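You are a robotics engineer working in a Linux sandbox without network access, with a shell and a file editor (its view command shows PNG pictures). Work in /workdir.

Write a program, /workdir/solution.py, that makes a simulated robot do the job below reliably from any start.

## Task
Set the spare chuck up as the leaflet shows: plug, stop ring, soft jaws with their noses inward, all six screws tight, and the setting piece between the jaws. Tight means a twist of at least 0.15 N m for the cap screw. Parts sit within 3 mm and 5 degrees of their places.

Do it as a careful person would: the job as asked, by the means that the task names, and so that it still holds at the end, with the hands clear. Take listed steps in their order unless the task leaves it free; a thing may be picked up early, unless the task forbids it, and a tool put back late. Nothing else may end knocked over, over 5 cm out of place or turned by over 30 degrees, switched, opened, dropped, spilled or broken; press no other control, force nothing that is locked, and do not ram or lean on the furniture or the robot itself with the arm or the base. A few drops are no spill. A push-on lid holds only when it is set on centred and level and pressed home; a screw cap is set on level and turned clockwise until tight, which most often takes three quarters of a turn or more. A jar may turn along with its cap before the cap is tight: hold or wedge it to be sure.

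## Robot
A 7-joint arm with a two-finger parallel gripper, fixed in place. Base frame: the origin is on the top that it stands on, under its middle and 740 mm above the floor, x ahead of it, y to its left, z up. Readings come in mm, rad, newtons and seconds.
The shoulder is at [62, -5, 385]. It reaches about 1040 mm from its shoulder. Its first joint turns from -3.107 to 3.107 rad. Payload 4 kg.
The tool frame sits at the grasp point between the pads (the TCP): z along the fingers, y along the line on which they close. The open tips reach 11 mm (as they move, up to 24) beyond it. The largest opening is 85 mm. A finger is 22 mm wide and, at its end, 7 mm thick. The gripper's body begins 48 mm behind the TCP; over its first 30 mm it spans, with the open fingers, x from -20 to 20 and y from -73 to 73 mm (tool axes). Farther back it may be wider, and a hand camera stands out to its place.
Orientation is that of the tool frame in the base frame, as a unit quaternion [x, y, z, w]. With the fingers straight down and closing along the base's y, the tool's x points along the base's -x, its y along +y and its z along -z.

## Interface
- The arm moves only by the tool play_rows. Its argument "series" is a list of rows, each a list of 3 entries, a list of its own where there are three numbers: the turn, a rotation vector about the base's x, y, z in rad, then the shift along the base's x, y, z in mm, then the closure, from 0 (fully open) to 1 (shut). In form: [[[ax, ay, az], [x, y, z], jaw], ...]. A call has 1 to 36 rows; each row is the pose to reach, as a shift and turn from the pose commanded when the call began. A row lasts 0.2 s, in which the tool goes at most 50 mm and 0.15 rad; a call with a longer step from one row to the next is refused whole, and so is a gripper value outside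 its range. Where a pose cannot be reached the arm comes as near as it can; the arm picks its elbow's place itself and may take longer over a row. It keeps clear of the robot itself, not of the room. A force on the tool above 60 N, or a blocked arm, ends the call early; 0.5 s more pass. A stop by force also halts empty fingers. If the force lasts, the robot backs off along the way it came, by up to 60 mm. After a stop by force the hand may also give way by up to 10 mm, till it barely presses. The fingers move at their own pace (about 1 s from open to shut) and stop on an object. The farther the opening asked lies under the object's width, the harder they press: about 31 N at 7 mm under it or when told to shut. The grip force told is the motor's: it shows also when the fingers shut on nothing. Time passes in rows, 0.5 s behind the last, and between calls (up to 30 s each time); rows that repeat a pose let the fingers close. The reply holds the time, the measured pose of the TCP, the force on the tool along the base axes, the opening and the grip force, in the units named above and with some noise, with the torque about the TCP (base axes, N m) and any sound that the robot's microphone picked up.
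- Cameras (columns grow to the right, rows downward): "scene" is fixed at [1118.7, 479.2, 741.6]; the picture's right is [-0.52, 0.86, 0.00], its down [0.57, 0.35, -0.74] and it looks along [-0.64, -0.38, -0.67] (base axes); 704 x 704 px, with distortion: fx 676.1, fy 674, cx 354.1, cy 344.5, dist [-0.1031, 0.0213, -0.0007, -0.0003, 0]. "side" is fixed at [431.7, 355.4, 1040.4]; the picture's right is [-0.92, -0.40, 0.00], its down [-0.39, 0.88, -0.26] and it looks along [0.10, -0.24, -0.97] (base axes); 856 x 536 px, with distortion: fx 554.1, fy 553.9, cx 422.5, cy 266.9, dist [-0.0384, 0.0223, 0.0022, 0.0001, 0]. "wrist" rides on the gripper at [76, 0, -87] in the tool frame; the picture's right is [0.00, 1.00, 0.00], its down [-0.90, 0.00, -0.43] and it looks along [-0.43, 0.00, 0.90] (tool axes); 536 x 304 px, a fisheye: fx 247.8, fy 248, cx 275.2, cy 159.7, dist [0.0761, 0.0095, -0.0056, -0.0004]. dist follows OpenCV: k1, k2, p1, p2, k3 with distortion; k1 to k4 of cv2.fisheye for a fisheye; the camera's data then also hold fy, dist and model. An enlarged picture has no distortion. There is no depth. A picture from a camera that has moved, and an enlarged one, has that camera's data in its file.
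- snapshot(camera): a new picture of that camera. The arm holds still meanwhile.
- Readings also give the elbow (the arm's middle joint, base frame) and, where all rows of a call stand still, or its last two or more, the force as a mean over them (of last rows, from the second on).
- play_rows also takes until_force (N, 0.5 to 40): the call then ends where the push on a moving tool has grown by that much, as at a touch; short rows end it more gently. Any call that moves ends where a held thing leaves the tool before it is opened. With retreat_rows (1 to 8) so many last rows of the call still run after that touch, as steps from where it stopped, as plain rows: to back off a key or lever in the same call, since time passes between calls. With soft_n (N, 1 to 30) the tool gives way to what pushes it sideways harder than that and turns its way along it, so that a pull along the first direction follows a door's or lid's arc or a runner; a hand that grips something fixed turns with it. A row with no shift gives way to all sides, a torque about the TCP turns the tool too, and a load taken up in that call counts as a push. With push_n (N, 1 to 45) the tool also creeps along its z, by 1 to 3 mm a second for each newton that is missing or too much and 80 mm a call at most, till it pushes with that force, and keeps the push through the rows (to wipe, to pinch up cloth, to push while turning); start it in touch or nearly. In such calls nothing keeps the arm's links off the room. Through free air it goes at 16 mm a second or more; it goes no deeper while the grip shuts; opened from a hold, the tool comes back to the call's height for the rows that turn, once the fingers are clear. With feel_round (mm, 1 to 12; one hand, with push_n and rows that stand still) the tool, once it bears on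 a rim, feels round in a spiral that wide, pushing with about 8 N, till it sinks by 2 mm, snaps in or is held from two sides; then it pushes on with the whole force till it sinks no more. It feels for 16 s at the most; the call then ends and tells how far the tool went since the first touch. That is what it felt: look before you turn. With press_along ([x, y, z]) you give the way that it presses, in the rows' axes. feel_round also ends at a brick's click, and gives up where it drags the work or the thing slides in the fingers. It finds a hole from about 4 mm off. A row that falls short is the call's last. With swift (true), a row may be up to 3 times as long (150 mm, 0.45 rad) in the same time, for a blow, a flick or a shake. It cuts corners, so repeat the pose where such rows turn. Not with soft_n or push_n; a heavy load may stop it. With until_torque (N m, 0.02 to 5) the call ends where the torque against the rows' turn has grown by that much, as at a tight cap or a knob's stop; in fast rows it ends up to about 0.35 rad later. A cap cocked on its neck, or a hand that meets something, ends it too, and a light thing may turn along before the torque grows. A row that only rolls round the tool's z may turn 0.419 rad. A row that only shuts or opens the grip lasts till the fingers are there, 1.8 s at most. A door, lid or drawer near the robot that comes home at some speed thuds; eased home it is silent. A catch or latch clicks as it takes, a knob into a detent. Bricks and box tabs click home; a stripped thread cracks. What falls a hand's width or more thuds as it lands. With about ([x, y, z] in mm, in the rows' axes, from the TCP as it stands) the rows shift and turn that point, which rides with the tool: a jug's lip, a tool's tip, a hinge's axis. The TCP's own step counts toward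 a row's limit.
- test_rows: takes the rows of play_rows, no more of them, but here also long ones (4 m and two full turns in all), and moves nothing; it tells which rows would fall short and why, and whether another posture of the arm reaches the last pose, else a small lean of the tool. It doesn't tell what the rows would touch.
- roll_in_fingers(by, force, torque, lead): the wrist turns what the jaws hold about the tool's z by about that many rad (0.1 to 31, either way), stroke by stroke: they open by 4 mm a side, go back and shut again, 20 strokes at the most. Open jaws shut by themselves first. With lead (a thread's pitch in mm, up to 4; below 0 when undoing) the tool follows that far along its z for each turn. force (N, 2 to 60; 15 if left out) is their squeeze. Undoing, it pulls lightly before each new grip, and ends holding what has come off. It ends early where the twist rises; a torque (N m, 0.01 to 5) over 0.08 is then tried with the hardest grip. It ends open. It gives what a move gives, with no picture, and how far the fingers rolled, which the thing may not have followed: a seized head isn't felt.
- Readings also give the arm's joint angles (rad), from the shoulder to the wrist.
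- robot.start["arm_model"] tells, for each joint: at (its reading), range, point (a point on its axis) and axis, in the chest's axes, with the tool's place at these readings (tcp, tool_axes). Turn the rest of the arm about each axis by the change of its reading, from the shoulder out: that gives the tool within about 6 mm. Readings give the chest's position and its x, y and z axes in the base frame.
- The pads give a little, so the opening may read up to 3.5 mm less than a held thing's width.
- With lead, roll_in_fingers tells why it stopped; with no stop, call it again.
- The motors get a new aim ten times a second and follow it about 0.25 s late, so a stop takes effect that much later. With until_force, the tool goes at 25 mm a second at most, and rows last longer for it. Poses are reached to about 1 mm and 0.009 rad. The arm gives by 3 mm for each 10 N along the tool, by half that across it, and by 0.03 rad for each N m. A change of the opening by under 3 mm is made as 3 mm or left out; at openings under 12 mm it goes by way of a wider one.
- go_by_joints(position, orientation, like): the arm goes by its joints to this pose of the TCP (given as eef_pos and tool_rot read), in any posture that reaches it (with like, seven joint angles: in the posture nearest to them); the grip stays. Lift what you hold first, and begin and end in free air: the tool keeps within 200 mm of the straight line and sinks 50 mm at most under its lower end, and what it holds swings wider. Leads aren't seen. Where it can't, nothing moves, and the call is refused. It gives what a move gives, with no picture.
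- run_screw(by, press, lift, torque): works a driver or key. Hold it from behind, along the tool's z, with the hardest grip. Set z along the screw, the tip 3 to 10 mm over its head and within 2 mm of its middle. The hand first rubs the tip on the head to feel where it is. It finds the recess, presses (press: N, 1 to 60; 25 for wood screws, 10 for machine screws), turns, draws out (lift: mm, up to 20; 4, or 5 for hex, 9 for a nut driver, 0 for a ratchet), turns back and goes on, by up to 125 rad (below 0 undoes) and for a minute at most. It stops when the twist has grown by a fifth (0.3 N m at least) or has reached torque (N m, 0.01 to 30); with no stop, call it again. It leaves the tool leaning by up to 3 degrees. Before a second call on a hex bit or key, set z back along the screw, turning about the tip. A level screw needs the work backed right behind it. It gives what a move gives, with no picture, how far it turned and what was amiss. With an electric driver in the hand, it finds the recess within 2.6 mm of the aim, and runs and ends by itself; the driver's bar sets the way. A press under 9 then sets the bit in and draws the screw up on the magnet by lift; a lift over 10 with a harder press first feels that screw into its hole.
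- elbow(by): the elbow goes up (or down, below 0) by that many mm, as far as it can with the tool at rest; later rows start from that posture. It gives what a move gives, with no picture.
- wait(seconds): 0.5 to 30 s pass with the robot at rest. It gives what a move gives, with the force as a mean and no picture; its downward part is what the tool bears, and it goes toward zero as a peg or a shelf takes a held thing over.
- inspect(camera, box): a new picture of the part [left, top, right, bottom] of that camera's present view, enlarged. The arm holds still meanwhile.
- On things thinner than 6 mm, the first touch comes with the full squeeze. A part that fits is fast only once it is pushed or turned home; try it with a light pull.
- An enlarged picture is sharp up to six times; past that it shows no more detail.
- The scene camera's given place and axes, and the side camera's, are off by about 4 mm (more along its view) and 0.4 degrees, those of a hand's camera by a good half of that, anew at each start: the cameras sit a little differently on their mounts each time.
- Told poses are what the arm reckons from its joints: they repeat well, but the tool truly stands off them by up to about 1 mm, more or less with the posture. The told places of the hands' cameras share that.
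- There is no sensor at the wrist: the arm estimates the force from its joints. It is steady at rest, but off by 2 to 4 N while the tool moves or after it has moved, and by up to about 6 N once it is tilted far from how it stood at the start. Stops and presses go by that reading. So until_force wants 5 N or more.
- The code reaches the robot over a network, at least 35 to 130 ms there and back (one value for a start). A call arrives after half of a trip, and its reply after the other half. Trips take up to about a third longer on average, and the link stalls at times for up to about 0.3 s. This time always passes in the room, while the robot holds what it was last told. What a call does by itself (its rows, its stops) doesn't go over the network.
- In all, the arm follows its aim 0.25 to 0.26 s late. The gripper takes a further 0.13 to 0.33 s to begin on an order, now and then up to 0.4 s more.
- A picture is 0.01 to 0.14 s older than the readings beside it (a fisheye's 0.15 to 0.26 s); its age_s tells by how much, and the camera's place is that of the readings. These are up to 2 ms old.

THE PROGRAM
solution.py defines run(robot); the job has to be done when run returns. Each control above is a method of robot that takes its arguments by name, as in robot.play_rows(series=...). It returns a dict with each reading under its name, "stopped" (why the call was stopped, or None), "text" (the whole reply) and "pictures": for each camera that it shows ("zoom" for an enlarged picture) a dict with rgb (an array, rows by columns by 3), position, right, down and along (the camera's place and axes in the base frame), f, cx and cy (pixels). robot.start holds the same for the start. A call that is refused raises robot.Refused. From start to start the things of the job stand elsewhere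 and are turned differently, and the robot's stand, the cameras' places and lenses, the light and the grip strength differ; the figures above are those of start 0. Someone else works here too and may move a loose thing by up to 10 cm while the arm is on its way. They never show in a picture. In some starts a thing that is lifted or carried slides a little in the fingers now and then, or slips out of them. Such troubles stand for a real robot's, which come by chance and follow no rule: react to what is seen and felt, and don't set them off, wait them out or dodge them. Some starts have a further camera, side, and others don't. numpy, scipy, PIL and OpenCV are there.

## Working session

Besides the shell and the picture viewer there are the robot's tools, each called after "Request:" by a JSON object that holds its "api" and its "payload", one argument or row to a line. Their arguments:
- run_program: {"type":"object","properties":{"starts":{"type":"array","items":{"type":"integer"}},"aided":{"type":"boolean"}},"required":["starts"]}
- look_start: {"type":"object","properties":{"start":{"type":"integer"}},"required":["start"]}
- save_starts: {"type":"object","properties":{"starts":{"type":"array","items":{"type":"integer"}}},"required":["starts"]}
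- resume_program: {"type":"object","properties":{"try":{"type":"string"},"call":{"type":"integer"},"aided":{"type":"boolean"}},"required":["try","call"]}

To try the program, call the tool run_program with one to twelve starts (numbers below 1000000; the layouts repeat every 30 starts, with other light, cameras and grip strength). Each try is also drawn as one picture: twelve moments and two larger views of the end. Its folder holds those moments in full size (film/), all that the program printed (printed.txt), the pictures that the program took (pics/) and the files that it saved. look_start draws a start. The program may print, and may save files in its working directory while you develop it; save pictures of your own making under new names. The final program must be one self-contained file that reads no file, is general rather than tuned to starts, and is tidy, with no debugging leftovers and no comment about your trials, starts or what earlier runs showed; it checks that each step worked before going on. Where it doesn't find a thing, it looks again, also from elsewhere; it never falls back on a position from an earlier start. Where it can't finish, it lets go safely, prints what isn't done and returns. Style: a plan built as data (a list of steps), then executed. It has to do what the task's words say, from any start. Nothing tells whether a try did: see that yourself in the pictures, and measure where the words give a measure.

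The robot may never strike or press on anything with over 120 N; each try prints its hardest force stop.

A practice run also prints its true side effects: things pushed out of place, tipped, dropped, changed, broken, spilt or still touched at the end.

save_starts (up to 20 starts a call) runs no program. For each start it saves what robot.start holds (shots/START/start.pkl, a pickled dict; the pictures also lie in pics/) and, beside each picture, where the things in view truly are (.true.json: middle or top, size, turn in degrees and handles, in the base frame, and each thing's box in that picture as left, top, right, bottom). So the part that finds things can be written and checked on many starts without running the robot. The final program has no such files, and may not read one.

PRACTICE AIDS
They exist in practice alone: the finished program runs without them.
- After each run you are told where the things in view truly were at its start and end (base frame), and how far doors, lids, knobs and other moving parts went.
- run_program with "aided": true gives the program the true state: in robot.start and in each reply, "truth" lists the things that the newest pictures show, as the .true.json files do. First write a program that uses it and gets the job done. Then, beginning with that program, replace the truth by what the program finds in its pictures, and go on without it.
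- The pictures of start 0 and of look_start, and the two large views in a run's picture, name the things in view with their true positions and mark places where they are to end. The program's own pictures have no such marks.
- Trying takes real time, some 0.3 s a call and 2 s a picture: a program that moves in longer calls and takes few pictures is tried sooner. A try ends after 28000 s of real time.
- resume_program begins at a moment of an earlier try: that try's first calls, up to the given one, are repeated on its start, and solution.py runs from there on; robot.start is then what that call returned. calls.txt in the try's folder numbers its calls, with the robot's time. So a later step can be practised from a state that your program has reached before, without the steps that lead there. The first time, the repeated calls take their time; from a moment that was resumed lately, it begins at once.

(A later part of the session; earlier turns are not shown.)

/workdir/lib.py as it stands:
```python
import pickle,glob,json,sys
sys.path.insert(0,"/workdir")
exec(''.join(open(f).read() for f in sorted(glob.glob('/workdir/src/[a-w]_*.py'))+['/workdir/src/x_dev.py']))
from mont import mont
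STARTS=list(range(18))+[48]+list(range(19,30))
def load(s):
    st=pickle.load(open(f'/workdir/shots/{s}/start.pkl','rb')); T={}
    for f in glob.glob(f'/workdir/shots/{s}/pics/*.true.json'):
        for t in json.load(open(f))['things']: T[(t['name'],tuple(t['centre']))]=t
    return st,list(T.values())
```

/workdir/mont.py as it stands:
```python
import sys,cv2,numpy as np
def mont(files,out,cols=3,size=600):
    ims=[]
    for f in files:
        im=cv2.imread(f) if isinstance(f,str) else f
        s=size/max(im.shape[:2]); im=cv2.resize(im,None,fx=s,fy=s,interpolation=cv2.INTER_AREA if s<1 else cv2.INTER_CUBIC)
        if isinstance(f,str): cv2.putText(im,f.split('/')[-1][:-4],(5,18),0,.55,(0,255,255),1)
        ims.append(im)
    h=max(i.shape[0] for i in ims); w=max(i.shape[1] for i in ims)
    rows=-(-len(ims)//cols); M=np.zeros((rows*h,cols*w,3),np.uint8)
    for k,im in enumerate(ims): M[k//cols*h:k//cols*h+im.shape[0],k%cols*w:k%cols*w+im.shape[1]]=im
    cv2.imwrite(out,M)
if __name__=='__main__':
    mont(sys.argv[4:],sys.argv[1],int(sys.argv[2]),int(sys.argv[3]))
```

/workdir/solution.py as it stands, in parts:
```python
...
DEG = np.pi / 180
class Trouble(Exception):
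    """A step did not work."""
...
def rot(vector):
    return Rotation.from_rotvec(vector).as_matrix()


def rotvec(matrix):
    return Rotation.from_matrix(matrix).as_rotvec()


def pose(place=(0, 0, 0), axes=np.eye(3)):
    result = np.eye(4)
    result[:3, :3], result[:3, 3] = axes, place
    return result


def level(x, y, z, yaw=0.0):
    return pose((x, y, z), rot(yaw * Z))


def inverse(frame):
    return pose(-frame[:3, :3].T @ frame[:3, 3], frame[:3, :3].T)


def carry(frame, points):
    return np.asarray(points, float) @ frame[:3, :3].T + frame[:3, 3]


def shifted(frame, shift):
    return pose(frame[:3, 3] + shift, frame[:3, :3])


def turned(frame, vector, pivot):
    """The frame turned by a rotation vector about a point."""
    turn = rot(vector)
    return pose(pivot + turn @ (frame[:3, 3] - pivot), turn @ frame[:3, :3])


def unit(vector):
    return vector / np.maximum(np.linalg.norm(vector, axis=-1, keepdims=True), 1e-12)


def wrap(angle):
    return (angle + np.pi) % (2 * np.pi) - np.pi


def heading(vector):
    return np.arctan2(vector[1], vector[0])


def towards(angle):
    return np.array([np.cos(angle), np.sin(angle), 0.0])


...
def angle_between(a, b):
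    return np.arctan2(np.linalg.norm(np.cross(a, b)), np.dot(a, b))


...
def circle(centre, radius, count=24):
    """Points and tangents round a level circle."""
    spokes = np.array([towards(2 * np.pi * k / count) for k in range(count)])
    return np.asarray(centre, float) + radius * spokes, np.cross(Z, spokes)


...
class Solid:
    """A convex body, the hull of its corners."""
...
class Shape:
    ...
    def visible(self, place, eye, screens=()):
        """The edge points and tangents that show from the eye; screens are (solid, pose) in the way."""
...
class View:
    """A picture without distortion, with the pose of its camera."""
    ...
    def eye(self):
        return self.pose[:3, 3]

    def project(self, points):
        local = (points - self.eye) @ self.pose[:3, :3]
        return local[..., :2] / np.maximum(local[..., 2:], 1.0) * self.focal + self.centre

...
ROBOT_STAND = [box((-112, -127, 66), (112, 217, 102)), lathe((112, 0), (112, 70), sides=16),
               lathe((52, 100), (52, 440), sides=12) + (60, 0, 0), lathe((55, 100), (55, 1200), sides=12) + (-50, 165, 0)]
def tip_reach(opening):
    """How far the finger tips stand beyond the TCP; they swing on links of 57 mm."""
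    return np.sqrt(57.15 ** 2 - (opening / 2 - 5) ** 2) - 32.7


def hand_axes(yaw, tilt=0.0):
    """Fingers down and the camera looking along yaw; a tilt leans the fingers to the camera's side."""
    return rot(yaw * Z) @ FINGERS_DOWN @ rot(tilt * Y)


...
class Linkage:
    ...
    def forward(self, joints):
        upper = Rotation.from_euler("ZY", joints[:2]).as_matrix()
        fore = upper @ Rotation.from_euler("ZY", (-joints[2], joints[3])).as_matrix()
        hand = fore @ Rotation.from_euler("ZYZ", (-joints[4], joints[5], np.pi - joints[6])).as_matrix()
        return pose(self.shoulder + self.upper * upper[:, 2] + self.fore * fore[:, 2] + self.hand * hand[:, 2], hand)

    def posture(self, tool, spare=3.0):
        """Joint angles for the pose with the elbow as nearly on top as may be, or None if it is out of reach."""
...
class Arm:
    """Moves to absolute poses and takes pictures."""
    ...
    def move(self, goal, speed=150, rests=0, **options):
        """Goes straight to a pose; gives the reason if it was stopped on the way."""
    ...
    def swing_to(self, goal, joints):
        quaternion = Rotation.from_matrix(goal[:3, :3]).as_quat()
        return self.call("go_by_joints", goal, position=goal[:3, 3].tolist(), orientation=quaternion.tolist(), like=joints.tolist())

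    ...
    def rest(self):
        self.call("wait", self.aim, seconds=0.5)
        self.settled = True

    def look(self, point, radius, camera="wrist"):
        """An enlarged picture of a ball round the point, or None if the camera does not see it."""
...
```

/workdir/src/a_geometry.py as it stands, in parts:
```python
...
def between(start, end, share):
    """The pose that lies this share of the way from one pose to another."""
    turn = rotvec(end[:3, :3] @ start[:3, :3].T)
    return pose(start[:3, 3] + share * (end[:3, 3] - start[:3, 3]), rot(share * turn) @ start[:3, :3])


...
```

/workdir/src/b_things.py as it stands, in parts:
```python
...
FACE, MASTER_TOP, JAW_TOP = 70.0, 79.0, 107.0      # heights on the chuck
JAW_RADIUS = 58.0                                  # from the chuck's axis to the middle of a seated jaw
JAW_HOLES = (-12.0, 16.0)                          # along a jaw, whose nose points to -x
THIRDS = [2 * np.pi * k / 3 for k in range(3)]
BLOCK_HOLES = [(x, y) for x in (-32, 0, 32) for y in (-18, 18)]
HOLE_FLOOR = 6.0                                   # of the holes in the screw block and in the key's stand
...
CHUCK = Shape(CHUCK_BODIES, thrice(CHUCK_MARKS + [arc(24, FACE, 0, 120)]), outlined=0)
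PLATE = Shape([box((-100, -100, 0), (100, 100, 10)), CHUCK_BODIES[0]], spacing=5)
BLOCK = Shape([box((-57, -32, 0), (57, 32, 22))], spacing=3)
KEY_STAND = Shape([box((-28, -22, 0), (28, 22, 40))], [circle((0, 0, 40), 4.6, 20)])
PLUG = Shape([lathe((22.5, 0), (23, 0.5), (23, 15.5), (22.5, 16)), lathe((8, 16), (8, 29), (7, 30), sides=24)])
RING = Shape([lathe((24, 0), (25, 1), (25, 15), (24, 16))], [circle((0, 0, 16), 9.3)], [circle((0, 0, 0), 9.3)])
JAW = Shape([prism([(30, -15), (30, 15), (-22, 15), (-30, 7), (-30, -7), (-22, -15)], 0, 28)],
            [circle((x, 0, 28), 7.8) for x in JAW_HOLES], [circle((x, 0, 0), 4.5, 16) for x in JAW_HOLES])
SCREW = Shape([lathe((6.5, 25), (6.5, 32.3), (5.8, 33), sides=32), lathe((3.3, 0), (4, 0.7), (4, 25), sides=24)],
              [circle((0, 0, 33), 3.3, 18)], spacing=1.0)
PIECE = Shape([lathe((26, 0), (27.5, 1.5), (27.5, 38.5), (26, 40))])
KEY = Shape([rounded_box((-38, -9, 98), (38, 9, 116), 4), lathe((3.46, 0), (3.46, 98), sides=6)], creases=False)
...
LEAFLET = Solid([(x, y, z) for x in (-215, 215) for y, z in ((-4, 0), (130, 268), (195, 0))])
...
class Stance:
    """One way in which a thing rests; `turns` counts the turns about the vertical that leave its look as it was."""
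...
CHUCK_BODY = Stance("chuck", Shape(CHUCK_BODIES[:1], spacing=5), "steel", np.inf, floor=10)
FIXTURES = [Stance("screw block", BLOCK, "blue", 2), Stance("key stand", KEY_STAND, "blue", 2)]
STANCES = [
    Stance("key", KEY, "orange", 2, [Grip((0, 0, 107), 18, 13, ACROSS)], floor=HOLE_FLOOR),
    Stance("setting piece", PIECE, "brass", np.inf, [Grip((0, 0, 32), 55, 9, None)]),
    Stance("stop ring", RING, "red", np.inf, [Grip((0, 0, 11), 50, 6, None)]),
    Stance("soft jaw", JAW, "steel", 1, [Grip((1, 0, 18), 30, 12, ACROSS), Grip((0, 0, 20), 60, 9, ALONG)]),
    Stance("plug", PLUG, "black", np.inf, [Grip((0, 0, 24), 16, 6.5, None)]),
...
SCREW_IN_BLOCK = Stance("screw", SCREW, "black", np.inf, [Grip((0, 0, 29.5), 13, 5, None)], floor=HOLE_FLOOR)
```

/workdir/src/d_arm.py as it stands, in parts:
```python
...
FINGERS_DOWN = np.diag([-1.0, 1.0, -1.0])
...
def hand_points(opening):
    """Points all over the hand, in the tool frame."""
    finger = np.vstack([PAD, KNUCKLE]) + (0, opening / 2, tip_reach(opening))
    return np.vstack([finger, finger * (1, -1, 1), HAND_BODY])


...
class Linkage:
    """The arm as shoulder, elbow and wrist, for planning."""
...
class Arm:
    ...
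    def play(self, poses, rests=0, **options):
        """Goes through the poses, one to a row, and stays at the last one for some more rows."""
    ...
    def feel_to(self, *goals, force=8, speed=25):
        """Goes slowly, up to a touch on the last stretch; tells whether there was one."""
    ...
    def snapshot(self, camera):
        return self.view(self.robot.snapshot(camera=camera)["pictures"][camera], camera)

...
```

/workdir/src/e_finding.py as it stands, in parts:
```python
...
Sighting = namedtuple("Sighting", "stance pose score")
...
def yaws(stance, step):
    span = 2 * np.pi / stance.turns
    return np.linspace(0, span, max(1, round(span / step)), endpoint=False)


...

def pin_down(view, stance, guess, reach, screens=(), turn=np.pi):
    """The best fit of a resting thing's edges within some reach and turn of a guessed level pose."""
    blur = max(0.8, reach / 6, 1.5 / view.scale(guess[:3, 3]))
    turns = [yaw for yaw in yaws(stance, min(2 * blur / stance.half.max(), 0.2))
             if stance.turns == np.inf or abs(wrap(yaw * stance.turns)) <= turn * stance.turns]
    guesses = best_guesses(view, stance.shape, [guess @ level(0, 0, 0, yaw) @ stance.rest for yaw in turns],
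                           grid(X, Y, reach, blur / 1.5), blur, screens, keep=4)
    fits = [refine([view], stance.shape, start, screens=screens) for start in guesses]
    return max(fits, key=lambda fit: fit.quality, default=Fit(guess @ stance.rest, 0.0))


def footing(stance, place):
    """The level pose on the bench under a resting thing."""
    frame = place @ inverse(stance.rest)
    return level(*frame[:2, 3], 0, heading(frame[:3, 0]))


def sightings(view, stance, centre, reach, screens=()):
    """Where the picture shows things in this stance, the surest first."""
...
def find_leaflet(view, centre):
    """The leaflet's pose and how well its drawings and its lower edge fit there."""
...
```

```bash
cd /workdir && cat > src/f_planning.py <<'E'

# ---------------------------------------------------------------- what stands where, and how to take hold of it

STAND_OFF = 45.0                                   # from where the hand looks at a thing to where it grips it
TILTS = [sign * degrees * DEG for degrees in (6, 12, 18, 24, 30, 38, 46, 54) for sign in (1, -1)] + [0.0]

# A way to hold a thing: the tool's pose in the thing's frame, the width gripped and the opening to come in with.
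Hold = namedtuple("Hold", "tool width opening")

# Where a thing is to go: it is guided over the last `entry` mm and let go `drop` mm over its place.
# `turns` counts the turns about the vertical that are as good as this one.
Seat = namedtuple("Seat", "shape place turns entry drop")


def variants(seat):
    return [turned(seat.place, 2 * np.pi * k / seat.turns * Z, carry(seat.place, seat.shape.middle * Z)) for k in range(seat.turns)]


@functools.cache
def holds(stance):
    """All ways to hold a thing that rests like this; the pads close level and may lean along their width."""
    found = []
    for grip, tilt in itertools.product(stance.grips, TILTS):
        sine, cosine = abs(np.sin(tilt)), np.cos(tilt)
        from_end = max((grip.depth - 11 * sine) / cosine, 0.6 * grip.depth)
        off_middle = np.sign(tilt) * (11 - (grip.depth - from_end * cosine) / max(sine, 1e-6))
        for way in grip.ways or np.arange(24) * 15 * DEG:
            axes = hand_axes(way - np.pi / 2, tilt)
            tool = pose(carry(stance.rest, grip.point) + axes @ (off_middle, 0, from_end - tip_reach(grip.width)), axes)
            found.append(Hold(inverse(stance.rest) @ tool, grip.width, min(grip.width + (9 if grip.width < 15 else 14), 85)))
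    return found


def backed(tool, distance):
    return shifted(tool, -distance * tool[:3, 2])


def clearance(points, bodies, enough=20.0):
    """The least distance of the points from the bench and the bodies, up to what is enough."""
    least = min(enough, points[:, 2].min())
    for solid, frame in bodies:
        local = carry(inverse(frame), points)
        near = local[((local > solid.low - least) & (local < solid.high + least)).all(axis=1)]
        least = solid.clearance(near).min(initial=least)
    return least


def awkwardness(linkage, stations, bodies):
    """How hard it is for the hand to pass these (pose, opening); infinite where it cannot."""
    postures = [linkage.posture(tool) for tool, _ in stations]
    if any(joints is None for joints in postures):
        return np.inf
    room = min(clearance(carry(tool, hand_points(opening)), bodies, 10) for tool, opening in stations)
    if room < 0.8:
        return np.inf
    strain = max(max(0.45 - joints[3], joints[3] - 2.48, 0) for joints in postures)
    tilt, joints = angle_between(-Z, stations[0][0][:3, 2]), postures[0]
    return tilt / (8 * DEG) + (10 - room) ** 2 / 25 + 8 * strain + 0.3 * abs(joints[6]) + abs(joints[2])


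def taking_cost(linkage, place, hold, bodies):
    tool = place @ hold.tool
    stations = [(tool, hold.opening), (tool, hold.width), (backed(tool, 15), hold.opening), (backed(tool, STAND_OFF), hold.opening)]
    return awkwardness(linkage, stations, bodies) if linkage.posture(shifted(tool, 40 * Z)) is not None else np.inf


def best_variant(linkage, seat, hold, bodies):
    """The turn of the seat that is handiest with this hold, or None."""
    places, costs = variants(seat), []
    for place in places:
        tool = shifted(place, seat.drop * Z) @ hold.tool
        stations = [(tool, hold.width + 7), (tool, hold.width), (shifted(tool, STAND_OFF * Z), hold.width + 7)]
        costs.append(awkwardness(linkage, stations, bodies))
    return places[np.argmin(costs)] if min(costs) < np.inf else None


def choose_hold(linkage, sighting, seats, bodies, near):
    """The handiest hold, the nearer to that tool pose the better, with the first of the seats that it serves."""
    options = holds(sighting.stance)
    costs = [taking_cost(linkage, sighting.pose, hold, bodies) + 0.5 * min(gap(sighting.pose @ hold.tool, near)[1], 1) for hold in options]
    ranked = [options[index] for index in np.argsort(costs) if costs[index] < np.inf]
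    for seat, hold in itertools.product(seats, ranked):
        if best_variant(linkage, seat, hold, bodies) is not None:
            return hold, seat
    return None, None


class Bench:
    """What is known of the things on the bench."""

    def __init__(self):
        self.fixed = [(Solid(corners), np.eye(4)) for corners in ROBOT_STAND]
        self.fitted = []
        self.loose = []

    def bodies(self, without=()):
        others = [seen for seen in self.loose if not any(seen is left_out for left_out in without)]
        return self.fixed + self.fitted + [body for seen in others for body in seen.stance.shape.bodies(seen.pose)]

    def known(self, name):
        """The sightings of things with this name: upright ones first, then the surest."""
        found = [seen for seen in self.loose if seen.stance.name == name]
        return sorted(found, key=lambda seen: (seen.score < 0.4, not seen.stance.upright, -seen.score))

    def forget(self, sighting):
        self.loose = [seen for seen in self.loose if seen is not sighting]

    def note(self, sighting):
        """Takes in a sighting, unless a surer one fills its place."""
        def middle(seen):
            return carry(seen.pose, seen.stance.shape.middle)[:2]

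        rivals = [seen for seen in self.loose
                  if np.linalg.norm(middle(seen) - middle(sighting)) < 0.8 * (seen.stance.half.min() + sighting.stance.half.min())]
        if all(seen.score < sighting.score for seen in rivals):
            self.loose = [seen for seen in self.loose if not any(seen is rival for rival in rivals)] + [sighting]

    def scan(self, view, stances, centre):
        for stance in stances:
            for sighting in sightings(view, stance, centre, 600, self.bodies(without=self.known(stance.name))):
                if sighting.score > 0.3 and clearance(carry(sighting.pose, [stance.shape.middle]), self.fixed) > 2:
                    self.note(sighting)
E
cat > src/g_job.py <<'E'

# ---------------------------------------------------------------- handling

Load = namedtuple("Load", "stance hold")


class Handler:
    """Finds, takes, carries and sets down things."""

    def __init__(self, robot):
        self.arm, self.bench = Arm(robot), Bench()
        self.home = self.arm.aim
        self.chuck = None
        self.load = None
        self.spare_holes = []

    @property
    def held(self):
        """The pose of what the fingers hold."""
        return self.arm.tool @ inverse(self.load.hold.tool)

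    def check_grip(self):
        if self.load and self.arm.opening < self.load.hold.width - 4:
            name, self.load = self.load.stance.name, None
            raise Trouble(f"the {name} slipped out of the fingers")

    def expect_free(self, stopped):
        """Checks that a move met nothing and lost nothing."""
        if stopped:
            self.arm.rest()
        self.check_grip()
        if stopped:
            raise Trouble(f"the arm was stopped: {stopped}")

    def outline(self):
        """Points all over the hand and its load, in the tool frame."""
        points = hand_points(self.arm.opening)
        if self.load:
            points = np.vstack([points, carry(inverse(self.load.hold.tool), self.load.stance.shape.points[::3])])
        return points

    def raised(self, tool, height):
        """The pose drawn back until the hand and its load are at that height, or None if that cannot be done."""
        points, bodies, linkage = self.outline(), self.bench.bodies(), self.arm.linkage
        rise = height - carry(tool, points)[:, 2].min()
        if rise <= 0:
            return tool
        inward = unit((linkage.shoulder - tool[:3, 3]) * (1, 1, 0))
        room = min(clearance(carry(tool, points), bodies) - 1, 5)
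        for way in (-tool[:3, 2], Z, Z + 0.5 * inward, Z - 0.5 * inward):
            path = [shifted(tool, share * rise * way / max(way[2], 0.3)) for share in (0.25, 0.5, 0.75, 1)]
            if all(linkage.posture(step) is not None and clearance(carry(step, points), bodies) > room for step in path):
                return path[-1]
        return None

    def free_between(self, start, end):
        """Whether a move by the joints between two poses keeps clear of everything."""
        arm, linkage, points, bodies = self.arm, self.arm.linkage, self.outline(), self.bench.bodies()
        first, last = arm.joints, linkage.posture(end)
        if linkage.posture(arm.aim) is not None and linkage.posture(start) is not None:
            first = first + wrap(linkage.posture(start) - linkage.posture(arm.aim))
        error = start[:3, 3] - linkage.forward(first)[:3, 3]
        for share in np.linspace(0, 1, 21):
            hand = carry(shifted(linkage.forward(first + share * (last - first)), (1 - share) * error), points)
            if clearance(hand, bodies) < 14 or hand[:, 2].min() < 48:
                return False
        return True

    def travel(self, goal, rests=0):
        """Goes to a pose, over whatever stands between."""
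        arm = self.arm
        for height in (0, 60, 100, 135, 180, 230, 290):
            start, end = self.raised(arm.aim, height), self.raised(goal, height)
            if start is not None and end is not None and arm.linkage.posture(end) is not None and self.free_between(start, end):
                if start is not arm.aim:
                    self.expect_free(arm.move(start))
                self.expect_free(arm.swing_to(end, arm.linkage.posture(end)))
                if end is not goal:
                    self.expect_free(arm.move(goal, rests=rests))
                return
        raise Trouble("there is no free way for the hand")

    def overlook(self, point):
        """A wide picture of the bench round a point, from the hand's camera; None if the arm cannot get there."""
        arm, options = self.arm, []
        for tilt, yaw in itertools.product((25, 10, 40, -5), range(0, 360, 30)):
            camera = pose(axes=hand_axes(yaw * DEG, tilt * DEG)) @ arm.mount
            tool = pose(point - 340 * camera[:3, 2], camera[:3, :3]) @ inverse(arm.mount)
            joints = arm.linkage.posture(tool, spare=15)
            if joints is not None and clearance(carry(tool, hand_points(85)), self.bench.bodies(), 30) >= 30:
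                options.append((np.abs(joints - arm.joints).max() + abs(tilt - 25) / 20, tool))
        if not options:
            return None
        self.travel(min(options, key=lambda option: option[0])[1])
        arm.grip(85)
        return arm.look(point, 200)

    def lookouts(self, point):
        """Ever further pictures in which to look for a thing that was last known to be at the point."""
        arm, middle = self.arm, self.chuck[:3, 3]
        yield self.overlook(point * (1, 1, 0))
        self.travel(self.home)
        for camera in arm.corrections:
            yield arm.snapshot(camera)
        outward = heading(middle - arm.linkage.shoulder)
        for bearing in (0, 50, 110, 160, 200, 250, 310):
            yield self.overlook(middle + 270 * towards(outward + bearing * DEG))

    def candidates(self, name):
        """Sightings of the thing, for as long as more can be found."""
        known = self.bench.known(name)
        views = self.lookouts((known[0].pose if known else self.chuck)[:3, 3])
        while True:
            while self.bench.known(name):
                yield self.bench.known(name)[0]
            view = next((view for view in views if view), None)
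            if view is None:
                raise Trouble(f"no {name} was found")
            self.bench.scan(view, [stance for stance in STANCES if stance.name == name], self.chuck[:3, 3])

    def examine(self, sighting):
        """A close look at a sighting, which is corrected, or dropped if the thing is not there."""
        stance, shape = sighting.stance, sighting.stance.shape
        view = self.arm.look(carry(sighting.pose, shape.middle), shape.radius + 18)
        self.bench.forget(sighting)
        fit = pin_down(view, stance, footing(stance, sighting.pose), min(stance.half.min() + 1, 14), self.bench.bodies())
        top = carry(fit.pose @ inverse(stance.rest), stance.top)
        if fit.quality < 0.35 or share(view, top, stance.colour) < 0.3:
            return None
        found = Sighting(stance, fit.pose, 1.0 + fit.quality)
        self.bench.note(found)
        return found

    def approach(self, sighting, seats):
        """Brings the open hand over a thing. Gives its exact sighting, a hold and the seat served, or None."""
        arm = self.arm
        for looks in range(4):
            hold, seat = choose_hold(arm.linkage, sighting, seats, self.bench.bodies(without=[sighting]), arm.aim)
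            if hold is None:
                break
            stand_off = backed(sighting.pose @ hold.tool, STAND_OFF)
            distance, angle = gap(arm.aim, stand_off)
            if looks and distance < 20 and angle < 20 * DEG:
                return sighting, hold, seat
            arm.closure = 1 - hold.opening / 85
            self.travel(stand_off, rests=1)
            if abs(arm.opening - hold.opening) > 3:
                arm.grip(hold.opening)
            sighting = self.examine(sighting)
            if sighting is None:
                return None
        self.bench.forget(sighting)
        return None

    def take(self, sighting, hold):
        arm, stance = self.arm, sighting.stance
        tool = sighting.pose @ hold.tool
        if abs(arm.opening - hold.opening) > 3:
            arm.grip(hold.opening)
        if gap(arm.aim, backed(tool, STAND_OFF))[1] > 3 * DEG:
            self.expect_free(arm.move(backed(tool, STAND_OFF)))
        touched = arm.feel_to(backed(tool, 32), tool)
        if not touched:
            arm.grip(0)
        if touched or not -3.5 < arm.opening - hold.width < 2:
            arm.grip(hold.opening)
            arm.move(backed(tool, STAND_OFF))
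            raise Trouble(f"the fingers did not get hold of the {stance.name}")
        self.bench.forget(sighting)
        self.load = Load(stance, hold)
        self.expect_free(arm.move(shifted(tool, (48 if stance.name == "key" else 30) * Z), speed=75))

    def fetch(self, name, seat):
        """Gets a thing of that name into the fingers, held so that it can be put on the seat."""
        if self.load:
            return
        for sighting in self.candidates(name):
            found = self.approach(sighting, [seat])
            if found:
                self.take(*found[:2])
                return

    def check_hold(self):
        """Measures how the thing lies in the fingers."""
        arm, shape = self.arm, self.load.stance.shape
        view = arm.look(carry(self.held, shape.middle), shape.radius + 12)
        self.check_grip()
        fit = refine([view], shape, self.held, np.array([3, 0.7, 3, 0.02, 0.1, 0.02]), arm.tool[:3, :3])
        if shape is not SCREW and shape is not KEY:
            self.load = self.load._replace(hold=self.load.hold._replace(tool=inverse(fit.pose) @ arm.tool))

    def set_down(self, seat):
        """Puts what the fingers hold on the seat and lets go. Gives the pose meant."""
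        arm, name = self.arm, self.load.stance.name
        place = best_variant(arm.linkage, seat, self.load.hold, self.bench.bodies())
        if place is None:
            raise Trouble(f"the {name} is not held so that it can be set down")

        def over(height, offset=(0, 0, 0)):
            tool = shifted(place, height * Z) @ self.load.hold.tool
            return shifted(tool, rot(heading(tool[:3, 1]) * Z) @ offset)

        self.travel(over(seat.entry + 12), rests=1)
        self.check_hold()
        for offset in ((0, 0, 0), (0, 1.2, 0), (0, -1.2, 0), (1, 0, 0), (-1, 0, 0), (0, 2.4, 0), (0, -2.4, 0)):
            arm.feel_to(over(seat.entry + 7, offset), over(seat.drop or -2.5, offset), force=10)
            self.check_grip()
            if (self.held - place)[2, 3] < seat.drop + 3:
                break
            self.expect_free(arm.move(over(seat.entry + 7, offset)))
        else:
            raise Trouble(f"the {name} does not go into its place")
        opening, self.load = self.load.hold.width + 7, None
        arm.grip(opening)
        self.expect_free(arm.move(shifted(arm.aim, STAND_OFF * Z), rests=1))
        return place


# ---------------------------------------------------------------- the job

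HEAD_LOOSE, HEAD_TIGHT = 111.3, 105.7              # heights of a screw's head, dropped in and tight
SOCKET, PITCH = 4.4, 1.25
TIGHTENING_TORQUE = 0.4


class Job(Handler):

    def survey(self):
        arm, bench = self.arm, self.bench
        views = {camera: View(arm.cameras[camera]) for camera in arm.corrections}
        seen = sightings(views["scene"], CHUCK_BODY, np.zeros(3), 1000)
        if not seen:
            raise Trouble("the chuck is not in sight")
        middle = seen[0].pose[:3, 3] * (1, 1, 0)
        leaflet = max((find_leaflet(view, middle) for view in views.values()), key=lambda fit: fit.quality)
        bench.fixed.append((LEAFLET, leaflet.pose))

        outward, close_views = heading(middle - arm.linkage.shoulder), []
        for bearing in sorted((-60, -140, -220, -300), reverse=arm.joints[6] > 0):
            self.travel(pose(middle + 175 * Z, hand_axes(outward + bearing * DEG)))
            close_views.append(arm.look(middle + 75 * Z, 100))
            if len(close_views) == 1:
                self.chuck = pin_down(close_views[0], WHOLE_CHUCK, level(*middle), 22).pose
                middle = self.chuck[:3, 3] * (1, 1, 0)
        self.chuck, arm.mount, quality = calibrate(close_views, self.chuck, arm.mount)
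        if quality < 0.5:
            raise Trouble("the chuck could not be measured")

        for camera, view in views.items():
            fit = pin_down(view, WHOLE_CHUCK, footing(WHOLE_CHUCK, self.chuck), 18, bench.fixed, turn=0)
            if fit.quality > 0.4:
                arm.corrections[camera] = (self.chuck - fit.pose)[:3, 3]
                view.pose = shifted(view.pose, arm.corrections[camera])
        view = views["scene"]
        plate = pin_down(view, BASE_PLATE, level(*middle), 3, bench.fixed).pose
        bench.fixed += CHUCK.bodies(self.chuck) + PLATE.bodies(plate)[:1]
        block, stand = (sightings(view, stance, middle, 600, bench.fixed)[0].pose for stance in FIXTURES)
        bench.fixed += BLOCK.bodies(block) + KEY_STAND.bodies(stand)
        for x, y in BLOCK_HOLES:
            bench.note(Sighting(SCREW_IN_BLOCK, block @ level(x, y, HOLE_FLOOR), 0.5))
        bench.scan(view, [stance for stance in STANCES if stance.name != "screw"], middle)
        self.heads = {}

    def fit_part(self, name, seat):
        seat = seat._replace(place=self.chuck @ seat.place)
        self.fetch(name, seat)
        place = self.set_down(seat)
        view = self.arm.look(carry(place, seat.shape.middle), seat.shape.radius + 12)
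        fit = refine([view], seat.shape, place, np.array([2, 2, 1, 0.02, 0.02, 0.05]), screens=self.bench.bodies())
        self.bench.fitted += seat.shape.bodies(place)

    def take_key(self):
        self.key_seat = Seat(KEY, self.bench.known("key")[0].pose, 2, 34, 0)
        self.fetch("key", self.key_seat)
        self.key_seat = self.key_seat._replace(place=level(*(self.arm.aim @ inverse(self.load.hold.tool))[:2, 3], HOLE_FLOOR, heading(self.held[:3, 0])))

    def return_key(self):
        self.set_down(self.key_seat)
        self.bench.fitted += KEY.bodies(self.key_seat.place)

    def key_at(self, tip, yaw):
        """The tool's pose that holds the key upright with its tip there."""
        return level(*tip, yaw) @ self.load.hold.tool

    def tap(self, head, yaw):
        """Lowers the key on a screw's head; gives how far its tip went below that."""
        arm = self.arm
        self.expect_free(arm.move(self.key_at(head + 3 * Z, yaw), rests=1))
        arm.feel_to(self.key_at(head - (SOCKET + 3) * Z, yaw), force=6, speed=15)
        self.check_grip()
        return head[2] - self.held[2, 3]

    def engage(self, head, yaw):
        """Finds the socket by taps; gives the key's yaw in it."""
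        for step in (0, 10, -10, 20, -20, 30, 5, -5, 15, -15, 25, -25):
            depth = self.tap(head, yaw + step * DEG)
            if depth > 2.8:
                return yaw + step * DEG
            self.expect_free(self.arm.move(shifted(self.arm.aim, (depth + 3) * Z)))
        raise Trouble("the key does not find the socket")

    def tighten(self, spot):
        arm = self.arm
        head = carry(self.chuck, (*spot, self.heads.get(spot, HEAD_LOOSE)))
        yaw = heading(head - arm.linkage.shoulder) + np.pi - heading(-self.load.hold.tool[:3, 0])
        self.travel(self.key_at(head + 18 * Z, yaw))
        for stroke in np.array([150] + 8 * [294]) * DEG:
            yaw = self.engage(head, yaw)
            floor = head * (1, 1, 0) + self.held[2, 3] * Z
            turns = np.linspace(0, stroke, int(np.ceil(stroke / 0.145)) + 1)[1:]
            stopped = arm.play([self.key_at(floor - PITCH * turn / (2 * np.pi) * Z, yaw - turn) for turn in turns], until_torque=TIGHTENING_TORQUE)
            self.check_grip()
            head[2] = self.heads[spot] = self.held[2, 3] + SOCKET
            if stopped and head[2] < HEAD_TIGHT + 1.2:
                self.expect_free(arm.move(shifted(arm.aim, 25 * Z), speed=60))
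                return
            yaw = heading(self.held[:3, 0]) if stopped else yaw - stroke
            lifted = shifted(arm.aim, (SOCKET + 4) * Z)
            back = 0 if stopped else 300 * DEG
            self.expect_free(arm.play([lifted] * 2 + [lifted @ level(0, 0, 0, -turn) for turn in np.linspace(0, back, 14)[1:]]))
            yaw += back + 6 * DEG
        raise Trouble("the screw does not get tight")

    def withdraw(self):
        self.expect_free(self.arm.move(self.raised(self.arm.aim, 230)))


JAW_PLACES = [level(0, 0, 0, third) @ level(JAW_RADIUS, 0, MASTER_TOP) for third in THIRDS]
SCREW_SPOTS = [tuple(carry(place, (x, 0, 0))[:2]) for place in JAW_PLACES for x in JAW_HOLES]

Step = namedtuple("Step", "what action arguments")
PLAN = [
    Step("find and measure the chuck", Job.survey, ()),
    Step("put the plug in the bore", Job.fit_part, ("plug", Seat(PLUG, level(0, 0, 54), 24, 16, 0))),
    Step("put the stop ring on the plug", Job.fit_part, ("stop ring", Seat(RING, level(0, 0, FACE), 24, 14, 5))),
    *[Step(f"set soft jaw {number}, nose inward", Job.fit_part, ("soft jaw", Seat(JAW, place, 1, 3, 0)))
      for number, place in enumerate(JAW_PLACES, 1)],
    *[Step(f"put in screw {number}", Job.fit_part, ("screw", Seat(SCREW, level(*spot, HEAD_LOOSE - 33), 24, 29, 7)))
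      for number, spot in enumerate(SCREW_SPOTS, 1)],
    Step("take the key", Job.take_key, ()),
    *[Step(f"tighten screw {number}", Job.tighten, (spot,)) for number, spot in enumerate(SCREW_SPOTS, 1)],
    Step("put the key back in its stand", Job.return_key, ()),
    Step("put the setting piece between the jaws", Job.fit_part, ("setting piece", Seat(PIECE, level(0, 0, 86), 24, 21, 0))),
    Step("take the hand clear", Job.withdraw, ()),
]


def run(robot):
    job = Job(robot)
    for index, step in enumerate(PLAN):
        for _ in range(3):
            try:
                step.action(job, *step.arguments)
                break
            except Trouble as trouble:
                print(f"Trying to {step.what}: {trouble}.")
        else:
            print("Not done:", "; ".join(left.what for left in PLAN[index:]))
            return
    print("The chuck is set up.")
E
python3 - <<'E'
p='/workdir/src/b_things.py'; s=open(p).read()
s=s.replace('''FIXTURES = [''','''WHOLE_CHUCK = Stance("chuck", CHUCK, "steel", 3, floor=10)
BASE_PLATE = Stance("base plate", PLATE, "black", 4)
FIXTURES = [''')
open(p,'w').write(s)
p='/workdir/src/e_finding.py'; s=open(p).read()
s=s.replace('''    """The level pose on the bench under a resting thing."""
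    frame = place @ inverse(stance.rest)
    return level(*frame[:2, 3], 0, heading(frame[:3, 0]))''','''    """The level pose on the bench under a resting thing."""
    frame = place @ inverse(stance.rest)
    return level(*frame[:2, 3], 0, heading(frame[:3, 0]))''')
s=s.replace('''    turns = [yaw for yaw in yaws(stance, min(2 * blur / stance.half.max(), 0.2))
             if stance.turns == np.inf or abs(wrap(yaw * stance.turns)) <= turn * stance.turns]''','''    turns = yaws(stance, min(2 * blur / stance.half.max(), 0.2)) if turning else [0.0]''')
s=s.replace("def pin_down(view, stance, guess, reach, screens=(), turn=np.pi):","def pin_down(view, stance, guess, reach, screens=(), turning=True):")
s=s.replace("within some reach and turn of a guessed level pose","within some reach of a guessed level pose")
open(p,'w').write(s)
p='/workdir/src/g_job.py'; s=open(p).read()
s=s.replace("bench.fixed, turn=0)","bench.fixed, turning=False)")
open(p,'w').write(s)
E
cat > src/x_dev.py <<'E'

# dev hooks
import pickle, time, sys
np.set_printoptions(precision=2, suppress=True, linewidth=190)
_count = [0]
def overlay(v, sh, T, screens=(), k=1.0):
    im = cv2.resize((255*(v.rgb[:, :, ::-1]/255.)**.7).astype(np.uint8), None, fx=k, fy=k, interpolation=cv2.INTER_CUBIC)
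    for u in (v.project(carry(T, sh.visible(T, v.eye, [*v.screens, *screens])[0]))+.5)*k-.5:
        cv2.circle(im, tuple(int(x) for x in np.clip(np.round(u), -9999, 9999)), 1, (0, 255, 0), -1)
    return im
def show(tag, v, sh, T, screens=()):
    _count[0] += 1
    cv2.imwrite('o%03d_%s.jpg' % (_count[0], tag.replace(' ', '_')), overlay(v, sh, T, screens))
    return _count[0]
def brief(T): return '%s rv%s' % (T[:3, 3].round(2), np.degrees(rotvec(T[:3, :3])).round(1))
def hand(T): return '%s yaw%.0f tilt%.0f' % (T[:3, 3].round(1), np.degrees(heading(T[:3, 1])) - 90, np.degrees(np.arcsin(-T[2, 0])))
SHAPES = {id(v): k for k, v in list(globals().items()) if isinstance(v, Shape)}
E
cat > hooks.py <<'E'

# dev run hooks
_calls = [0]; _fits = []; _job = [None]
_call = Arm.call
def call(self, control, aim, **a):
    r = _call(self, control, aim, **a); g = self.reading; _calls[0] += 1
    extra = [l for l in g['text'].split('\n') if any(w in l.lower() for w in ('sound', 'hear', 'thud', 'click', 'crack'))]
    print('    #%d t%.1f %s%s %s e%s F%s Mz%.2f w%.1f q3,7%s %s %s' % (_calls[0], g['time_s'], control[:4], len(a.get('series', ())) or '', hand(self.tool), (self.tool - aim)[:3, 3].round(1), g['force'], g['moment'][2], g['grip_width'], self.joints[[2, 6]].round(1), (r or '')[:140], extra or ''))
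    return r
Arm.call = call
_view = Arm.view
def view(self, picture, camera):
    _calls[0] += 1; v = _view(self, picture, camera); v.n = _calls[0]; return v
Arm.view = view
def keep(tag, v, sh, guess, fit, screens):
    n = show('%s_%s' % (tag, SHAPES.get(id(sh))), v, sh, fit.pose, screens); a = _job[0].arm
    R = a.tool[:3, :3] if tag == 'check_hold' else np.eye(3)
    print('  o%03d %s %s q%.2f at %s d%s dr%s' % (n, tag, SHAPES.get(id(sh)), fit.quality, brief(fit.pose), R.T @ (carry(fit.pose, sh.middle) - carry(guess, sh.middle)), np.degrees(R.T @ rotvec(fit.pose[:3, :3] @ guess[:3, :3].T)).round(1)))
    if hasattr(v, 'n'):
        _fits.append(dict(tag=tag, shape=SHAPES.get(id(sh)), jpg=cv2.imencode('.png', v.rgb)[1], pose=v.pose, focal=v.focal, centre=v.centre, tool=a.tool, opening=a.opening, guess=guess, fit=tuple(fit), n=v.n))
_refine = refine
def refine(views, shape, guess, *a, **k):
    fit = _refine(views, shape, guess, *a, **k); who = sys._getframe(1).f_code.co_name
    if who not in ('<listcomp>', 'pin_down', '<genexpr>'): keep(who, views[0], shape, guess, fit, k.get('screens', ()))
    return fit
_pin = pin_down
def pin_down(view, stance, guess, reach, screens=(), **k):
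    fit = _pin(view, stance, guess, reach, screens, **k); who = sys._getframe(1).f_code.co_name
    if who != 'sightings':
        keep(who, view, stance.shape, guess @ stance.rest, fit, screens)
        if who == 'examine': print('     colour %.2f' % share(view, carry(fit.pose @ inverse(stance.rest), stance.top), stance.colour))
    return fit
_cal = calibrate
def calibrate(*a):
    r = _cal(*a); print('  chuck', brief(r[0]), 'mount', brief(r[1]), 'q%.2f' % r[2]); return r
_scan = Bench.scan
def scan(self, view, stances, *a):
    t = time.process_time(); _scan(self, view, stances, *a)
    print('  scan %.1fs' % (time.process_time() - t), ['%s %s %.2f' % (s.stance.name, s.pose[:2, 3].round(), s.score) for s in self.loose if s.stance is not SCREW_IN_BLOCK])
Bench.scan = scan
_tap = Job.tap
def tap(self, head, yaw):
    d = _tap(self, head, yaw); print('  tap head %s yaw %.0f depth %.1f' % (head, np.degrees(yaw), d)); return d
Job.tap = tap
def logged(step):
    def action(job, *a):
        _job[0] = job; print('== %s  (call %d, t %.0f, wall %.0f)' % (step.what, _calls[0], job.arm.reading['time_s'], time.time() - _t0)); step.action(job, *a)
    return step._replace(action=action)
_t0 = time.time()
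if 'SKIP' in globals(): PLAN = [s for s in PLAN if not any(w in s.what for w in SKIP)]
PLAN = [logged(s) for s in PLAN]
_run = run
def run(robot):
    try: _run(robot)
    finally: pickle.dump(_fits, open('fits.pkl', 'wb')); print('wall', time.time() - _t0, 'cpu', time.process_time())
E
cat > build.sh <<'E'
#!/bin/bash
# usage: build.sh dev ["SKIP=(...)"] | final
cd /workdir
case $1 in
 dev) (cat src/[a-w]_*.py src/x_dev.py; echo "$2"; cat hooks.py $3) > solution.py;;
 final) cat src/[a-w]_*.py > solution.py;;
esac
python3 -m py_compile solution.py && wc -l solution.py
E
./build.sh dev
```

```text
1344 solution.py
```

```bash
cd /workdir && cat > tmp/p.py <<'E'
exec(open('/workdir/lib.py').read())
exec(open('/workdir/hooks.py').read().split('_calls')[0])
names={'t-handle hex key':'key','bore plug':'plug','cap screw':'screw'}
SE={}
for step in PLAN:
    if step.action is Job.fit_part: SE.setdefault(step.arguments[0],[]).append(step.arguments[1])
for s in [int(a) for a in sys.argv[1:]] or STARTS:
    st,T=load(s); v=View(st['pictures']['scene']); K=Linkage(st); b=Bench()
    c=sightings(v,CHUCK_BODY,np.zeros(3),1000)[0]; mid=c.pose[:3,3]*(1,1,0)
    f=pin_down(v,WHOLE_CHUCK,level(*mid),6); C=f.pose
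    pl=pin_down(v,BASE_PLATE,level(*mid),3)
    l=find_leaflet(v,mid); b.fixed+=[(LEAFLET,l.pose)]+CHUCK.bodies(C)+PLATE.bodies(pl.pose)[:1]
    key=sightings(v,STANCES[0],mid,600,b.fixed)
    out='%d chuck q%.2f yaw %.0f plate q%.2f %.0f key %s|'%(s,f.quality,np.degrees(heading(C[:3,0]))%120,pl.quality,np.degrees(heading(pl.pose[:3,0]))%90,[round(k.score,2) for k in key[:2]])
    for t in T:
        n=names.get(t['name'],t['name']); S=[x for x in STANCES if x.name==n]
        if not S: continue
        S=S[0]
        if n=='screw' and t['tilt']<30: S=SCREW_IN_BLOCK
        b.loose.append(Sighting(S,level(*t['centre'][:2],0,t['yaw']*DEG)@S.rest,1))
    t0=time.time()
    for seen in list(b.loose):
        n=seen.stance.name
        seats=[Seat(KEY,seen.pose,2,34,0)] if n=='key' else [x._replace(place=C@x.place) for x in SE[n][:1]]
        fitted=[]
        if n in('screw','setting piece'): fitted=[x for P in JAW_PLACES for x in JAW.bodies(C@P)]
        b.fitted=fitted
        h,seat=choose_hold(K,seen,seats,b.bodies(without=[seen]),pose((500,0,200),FINGERS_DOWN))
        if h is None: out+=' %s NONE'%n
        else:
            G=seen.pose@h.tool; out+=' %s %.0f%s'%(n.split()[-1][:3],np.degrees(np.arcsin(-G[2,0])),'L' if h.width==60 else '')
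    print(out,'%.1fs'%(time.time()-t0))
E
python3 tmp/p.py
```

```text
Still running in the background as job /tmp/bash_jobs.1000/5de9a4f7357a (pid 2697).
```

```bash
cat /tmp/bash_jobs.1000/5de9a4f7357a/stdout /tmp/bash_jobs.1000/5de9a4f7357a/stderr; kill -- -$(cat /tmp/bash_jobs.1000/5de9a4f7357a/pid); cd /workdir; python3 -u -m cProfile -s cumtime tmp/p.py 0 | head -40 | cut -c1-200
```

```text
0 chuck q0.67 yaw 30 plate q0.83 0 key [np.float64(0.78), np.float64(0.19)]| plu -12 rin -18 pie 18 jaw -0L jaw -0L jaw -0L scr -0 scr -0 scr -0 scr -0 scr -0 scr -6 key -0 25.8s
         13077131 function calls (13042317 primitive calls) in 28.514 seconds

   Ordered by: cumulative time

   ncalls  tottime  percall  cumtime  percall filename:lineno(function)
    513/1    0.029    0.000   28.517   28.517 {built-in method builtins.exec}
        1    0.001    0.001   28.516   28.516 p.py:1(<module>)
       13    0.028    0.002   25.803    1.985 <string>:866(choose_hold)
     2418    0.050    0.000   23.611    0.010 <string>:837(awkwardness)
     3910    0.036    0.000   23.306    0.006 <string>:850(taking_cost)
27460/18125    0.016    0.000   19.268    0.001 {built-in method builtins.min}
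    11724    0.023    0.000   19.256    0.002 <string>:842(<genexpr>)
     9335    5.495    0.001   18.757    0.002 <string>:827(clearance)
  1007055    6.250    0.000    6.250    0.000 {method 'reduce' of 'numpy.ufunc' objects}
    13361    1.231    0.000    5.226    0.000 <string>:508(posture)
   331321    0.180    0.000    5.195    0.000 {method 'all' of 'numpy.ndarray' objects}
   339143    0.112    0.000    5.032    0.000 _methods.py:66(_all)
   316398    3.629    0.000    3.698    0.000 <string>:47(carry)
    48562    0.774    0.000    2.560    0.000 numeric.py:1556(cross)
   299201    1.240    0.000    2.394    0.000 <string>:43(inverse)
    36941    0.197    0.000    2.362    0.000 <string>:94(angle_between)
       71    0.003    0.000    1.906    0.027 __init__.py:1(<module>)
   295480    1.076    0.000    1.749    0.000 <string>:139(clearance)
       13    0.003    0.000    1.663    0.128 <string>:856(best_variant)
   146770    0.439    0.000    1.632    0.000 numeric.py:1482(moveaxis)
       13    0.001    0.000    1.344    0.103 <string>:751(pin_down)
   325195    0.455    0.000    1.255    0.000 <string>:33(pose)
        2    0.000    0.000    1.111    0.555 <string>:767(sightings)
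   293542    0.631    0.000    1.000    0.000 numeric.py:1420(normalize_axis_tuple)
        1    0.000    0.000    0.932    0.932 <string>:1(<module>)
   329113    0.586    0.000    0.813    0.000 _twodim_base_impl.py:176(eye)
     3910    0.036    0.000    0.725    0.000 <string>:67(gap)
       28    0.004    0.000    0.717    0.026 <string>:416(refine)
   298517    0.146    0.000    0.699    0.000 {method 'max' of 'numpy.ndarray' objects}
    628/6    0.004    0.000    0.688    0.115 <frozen importlib._bootstrap>:1349(_find_and_load)
    626/6    0.003    0.000    0.688    0.115 <frozen importlib._bootstrap>:1304(_find_and_load_unlocked)
    599/7    0.002    0.000    0.687    0.098 <frozen importlib._bootstrap>:911(_load_unlocked)
    489/7    0.001    0.000    0.686    0.098 <frozen importlib._bootstrap_external>:1017(exec_module)
  1471/14    0.002    0.000    0.684    0.049 <frozen importlib._bootstrap>:480(_call_with_frames_removed)
```

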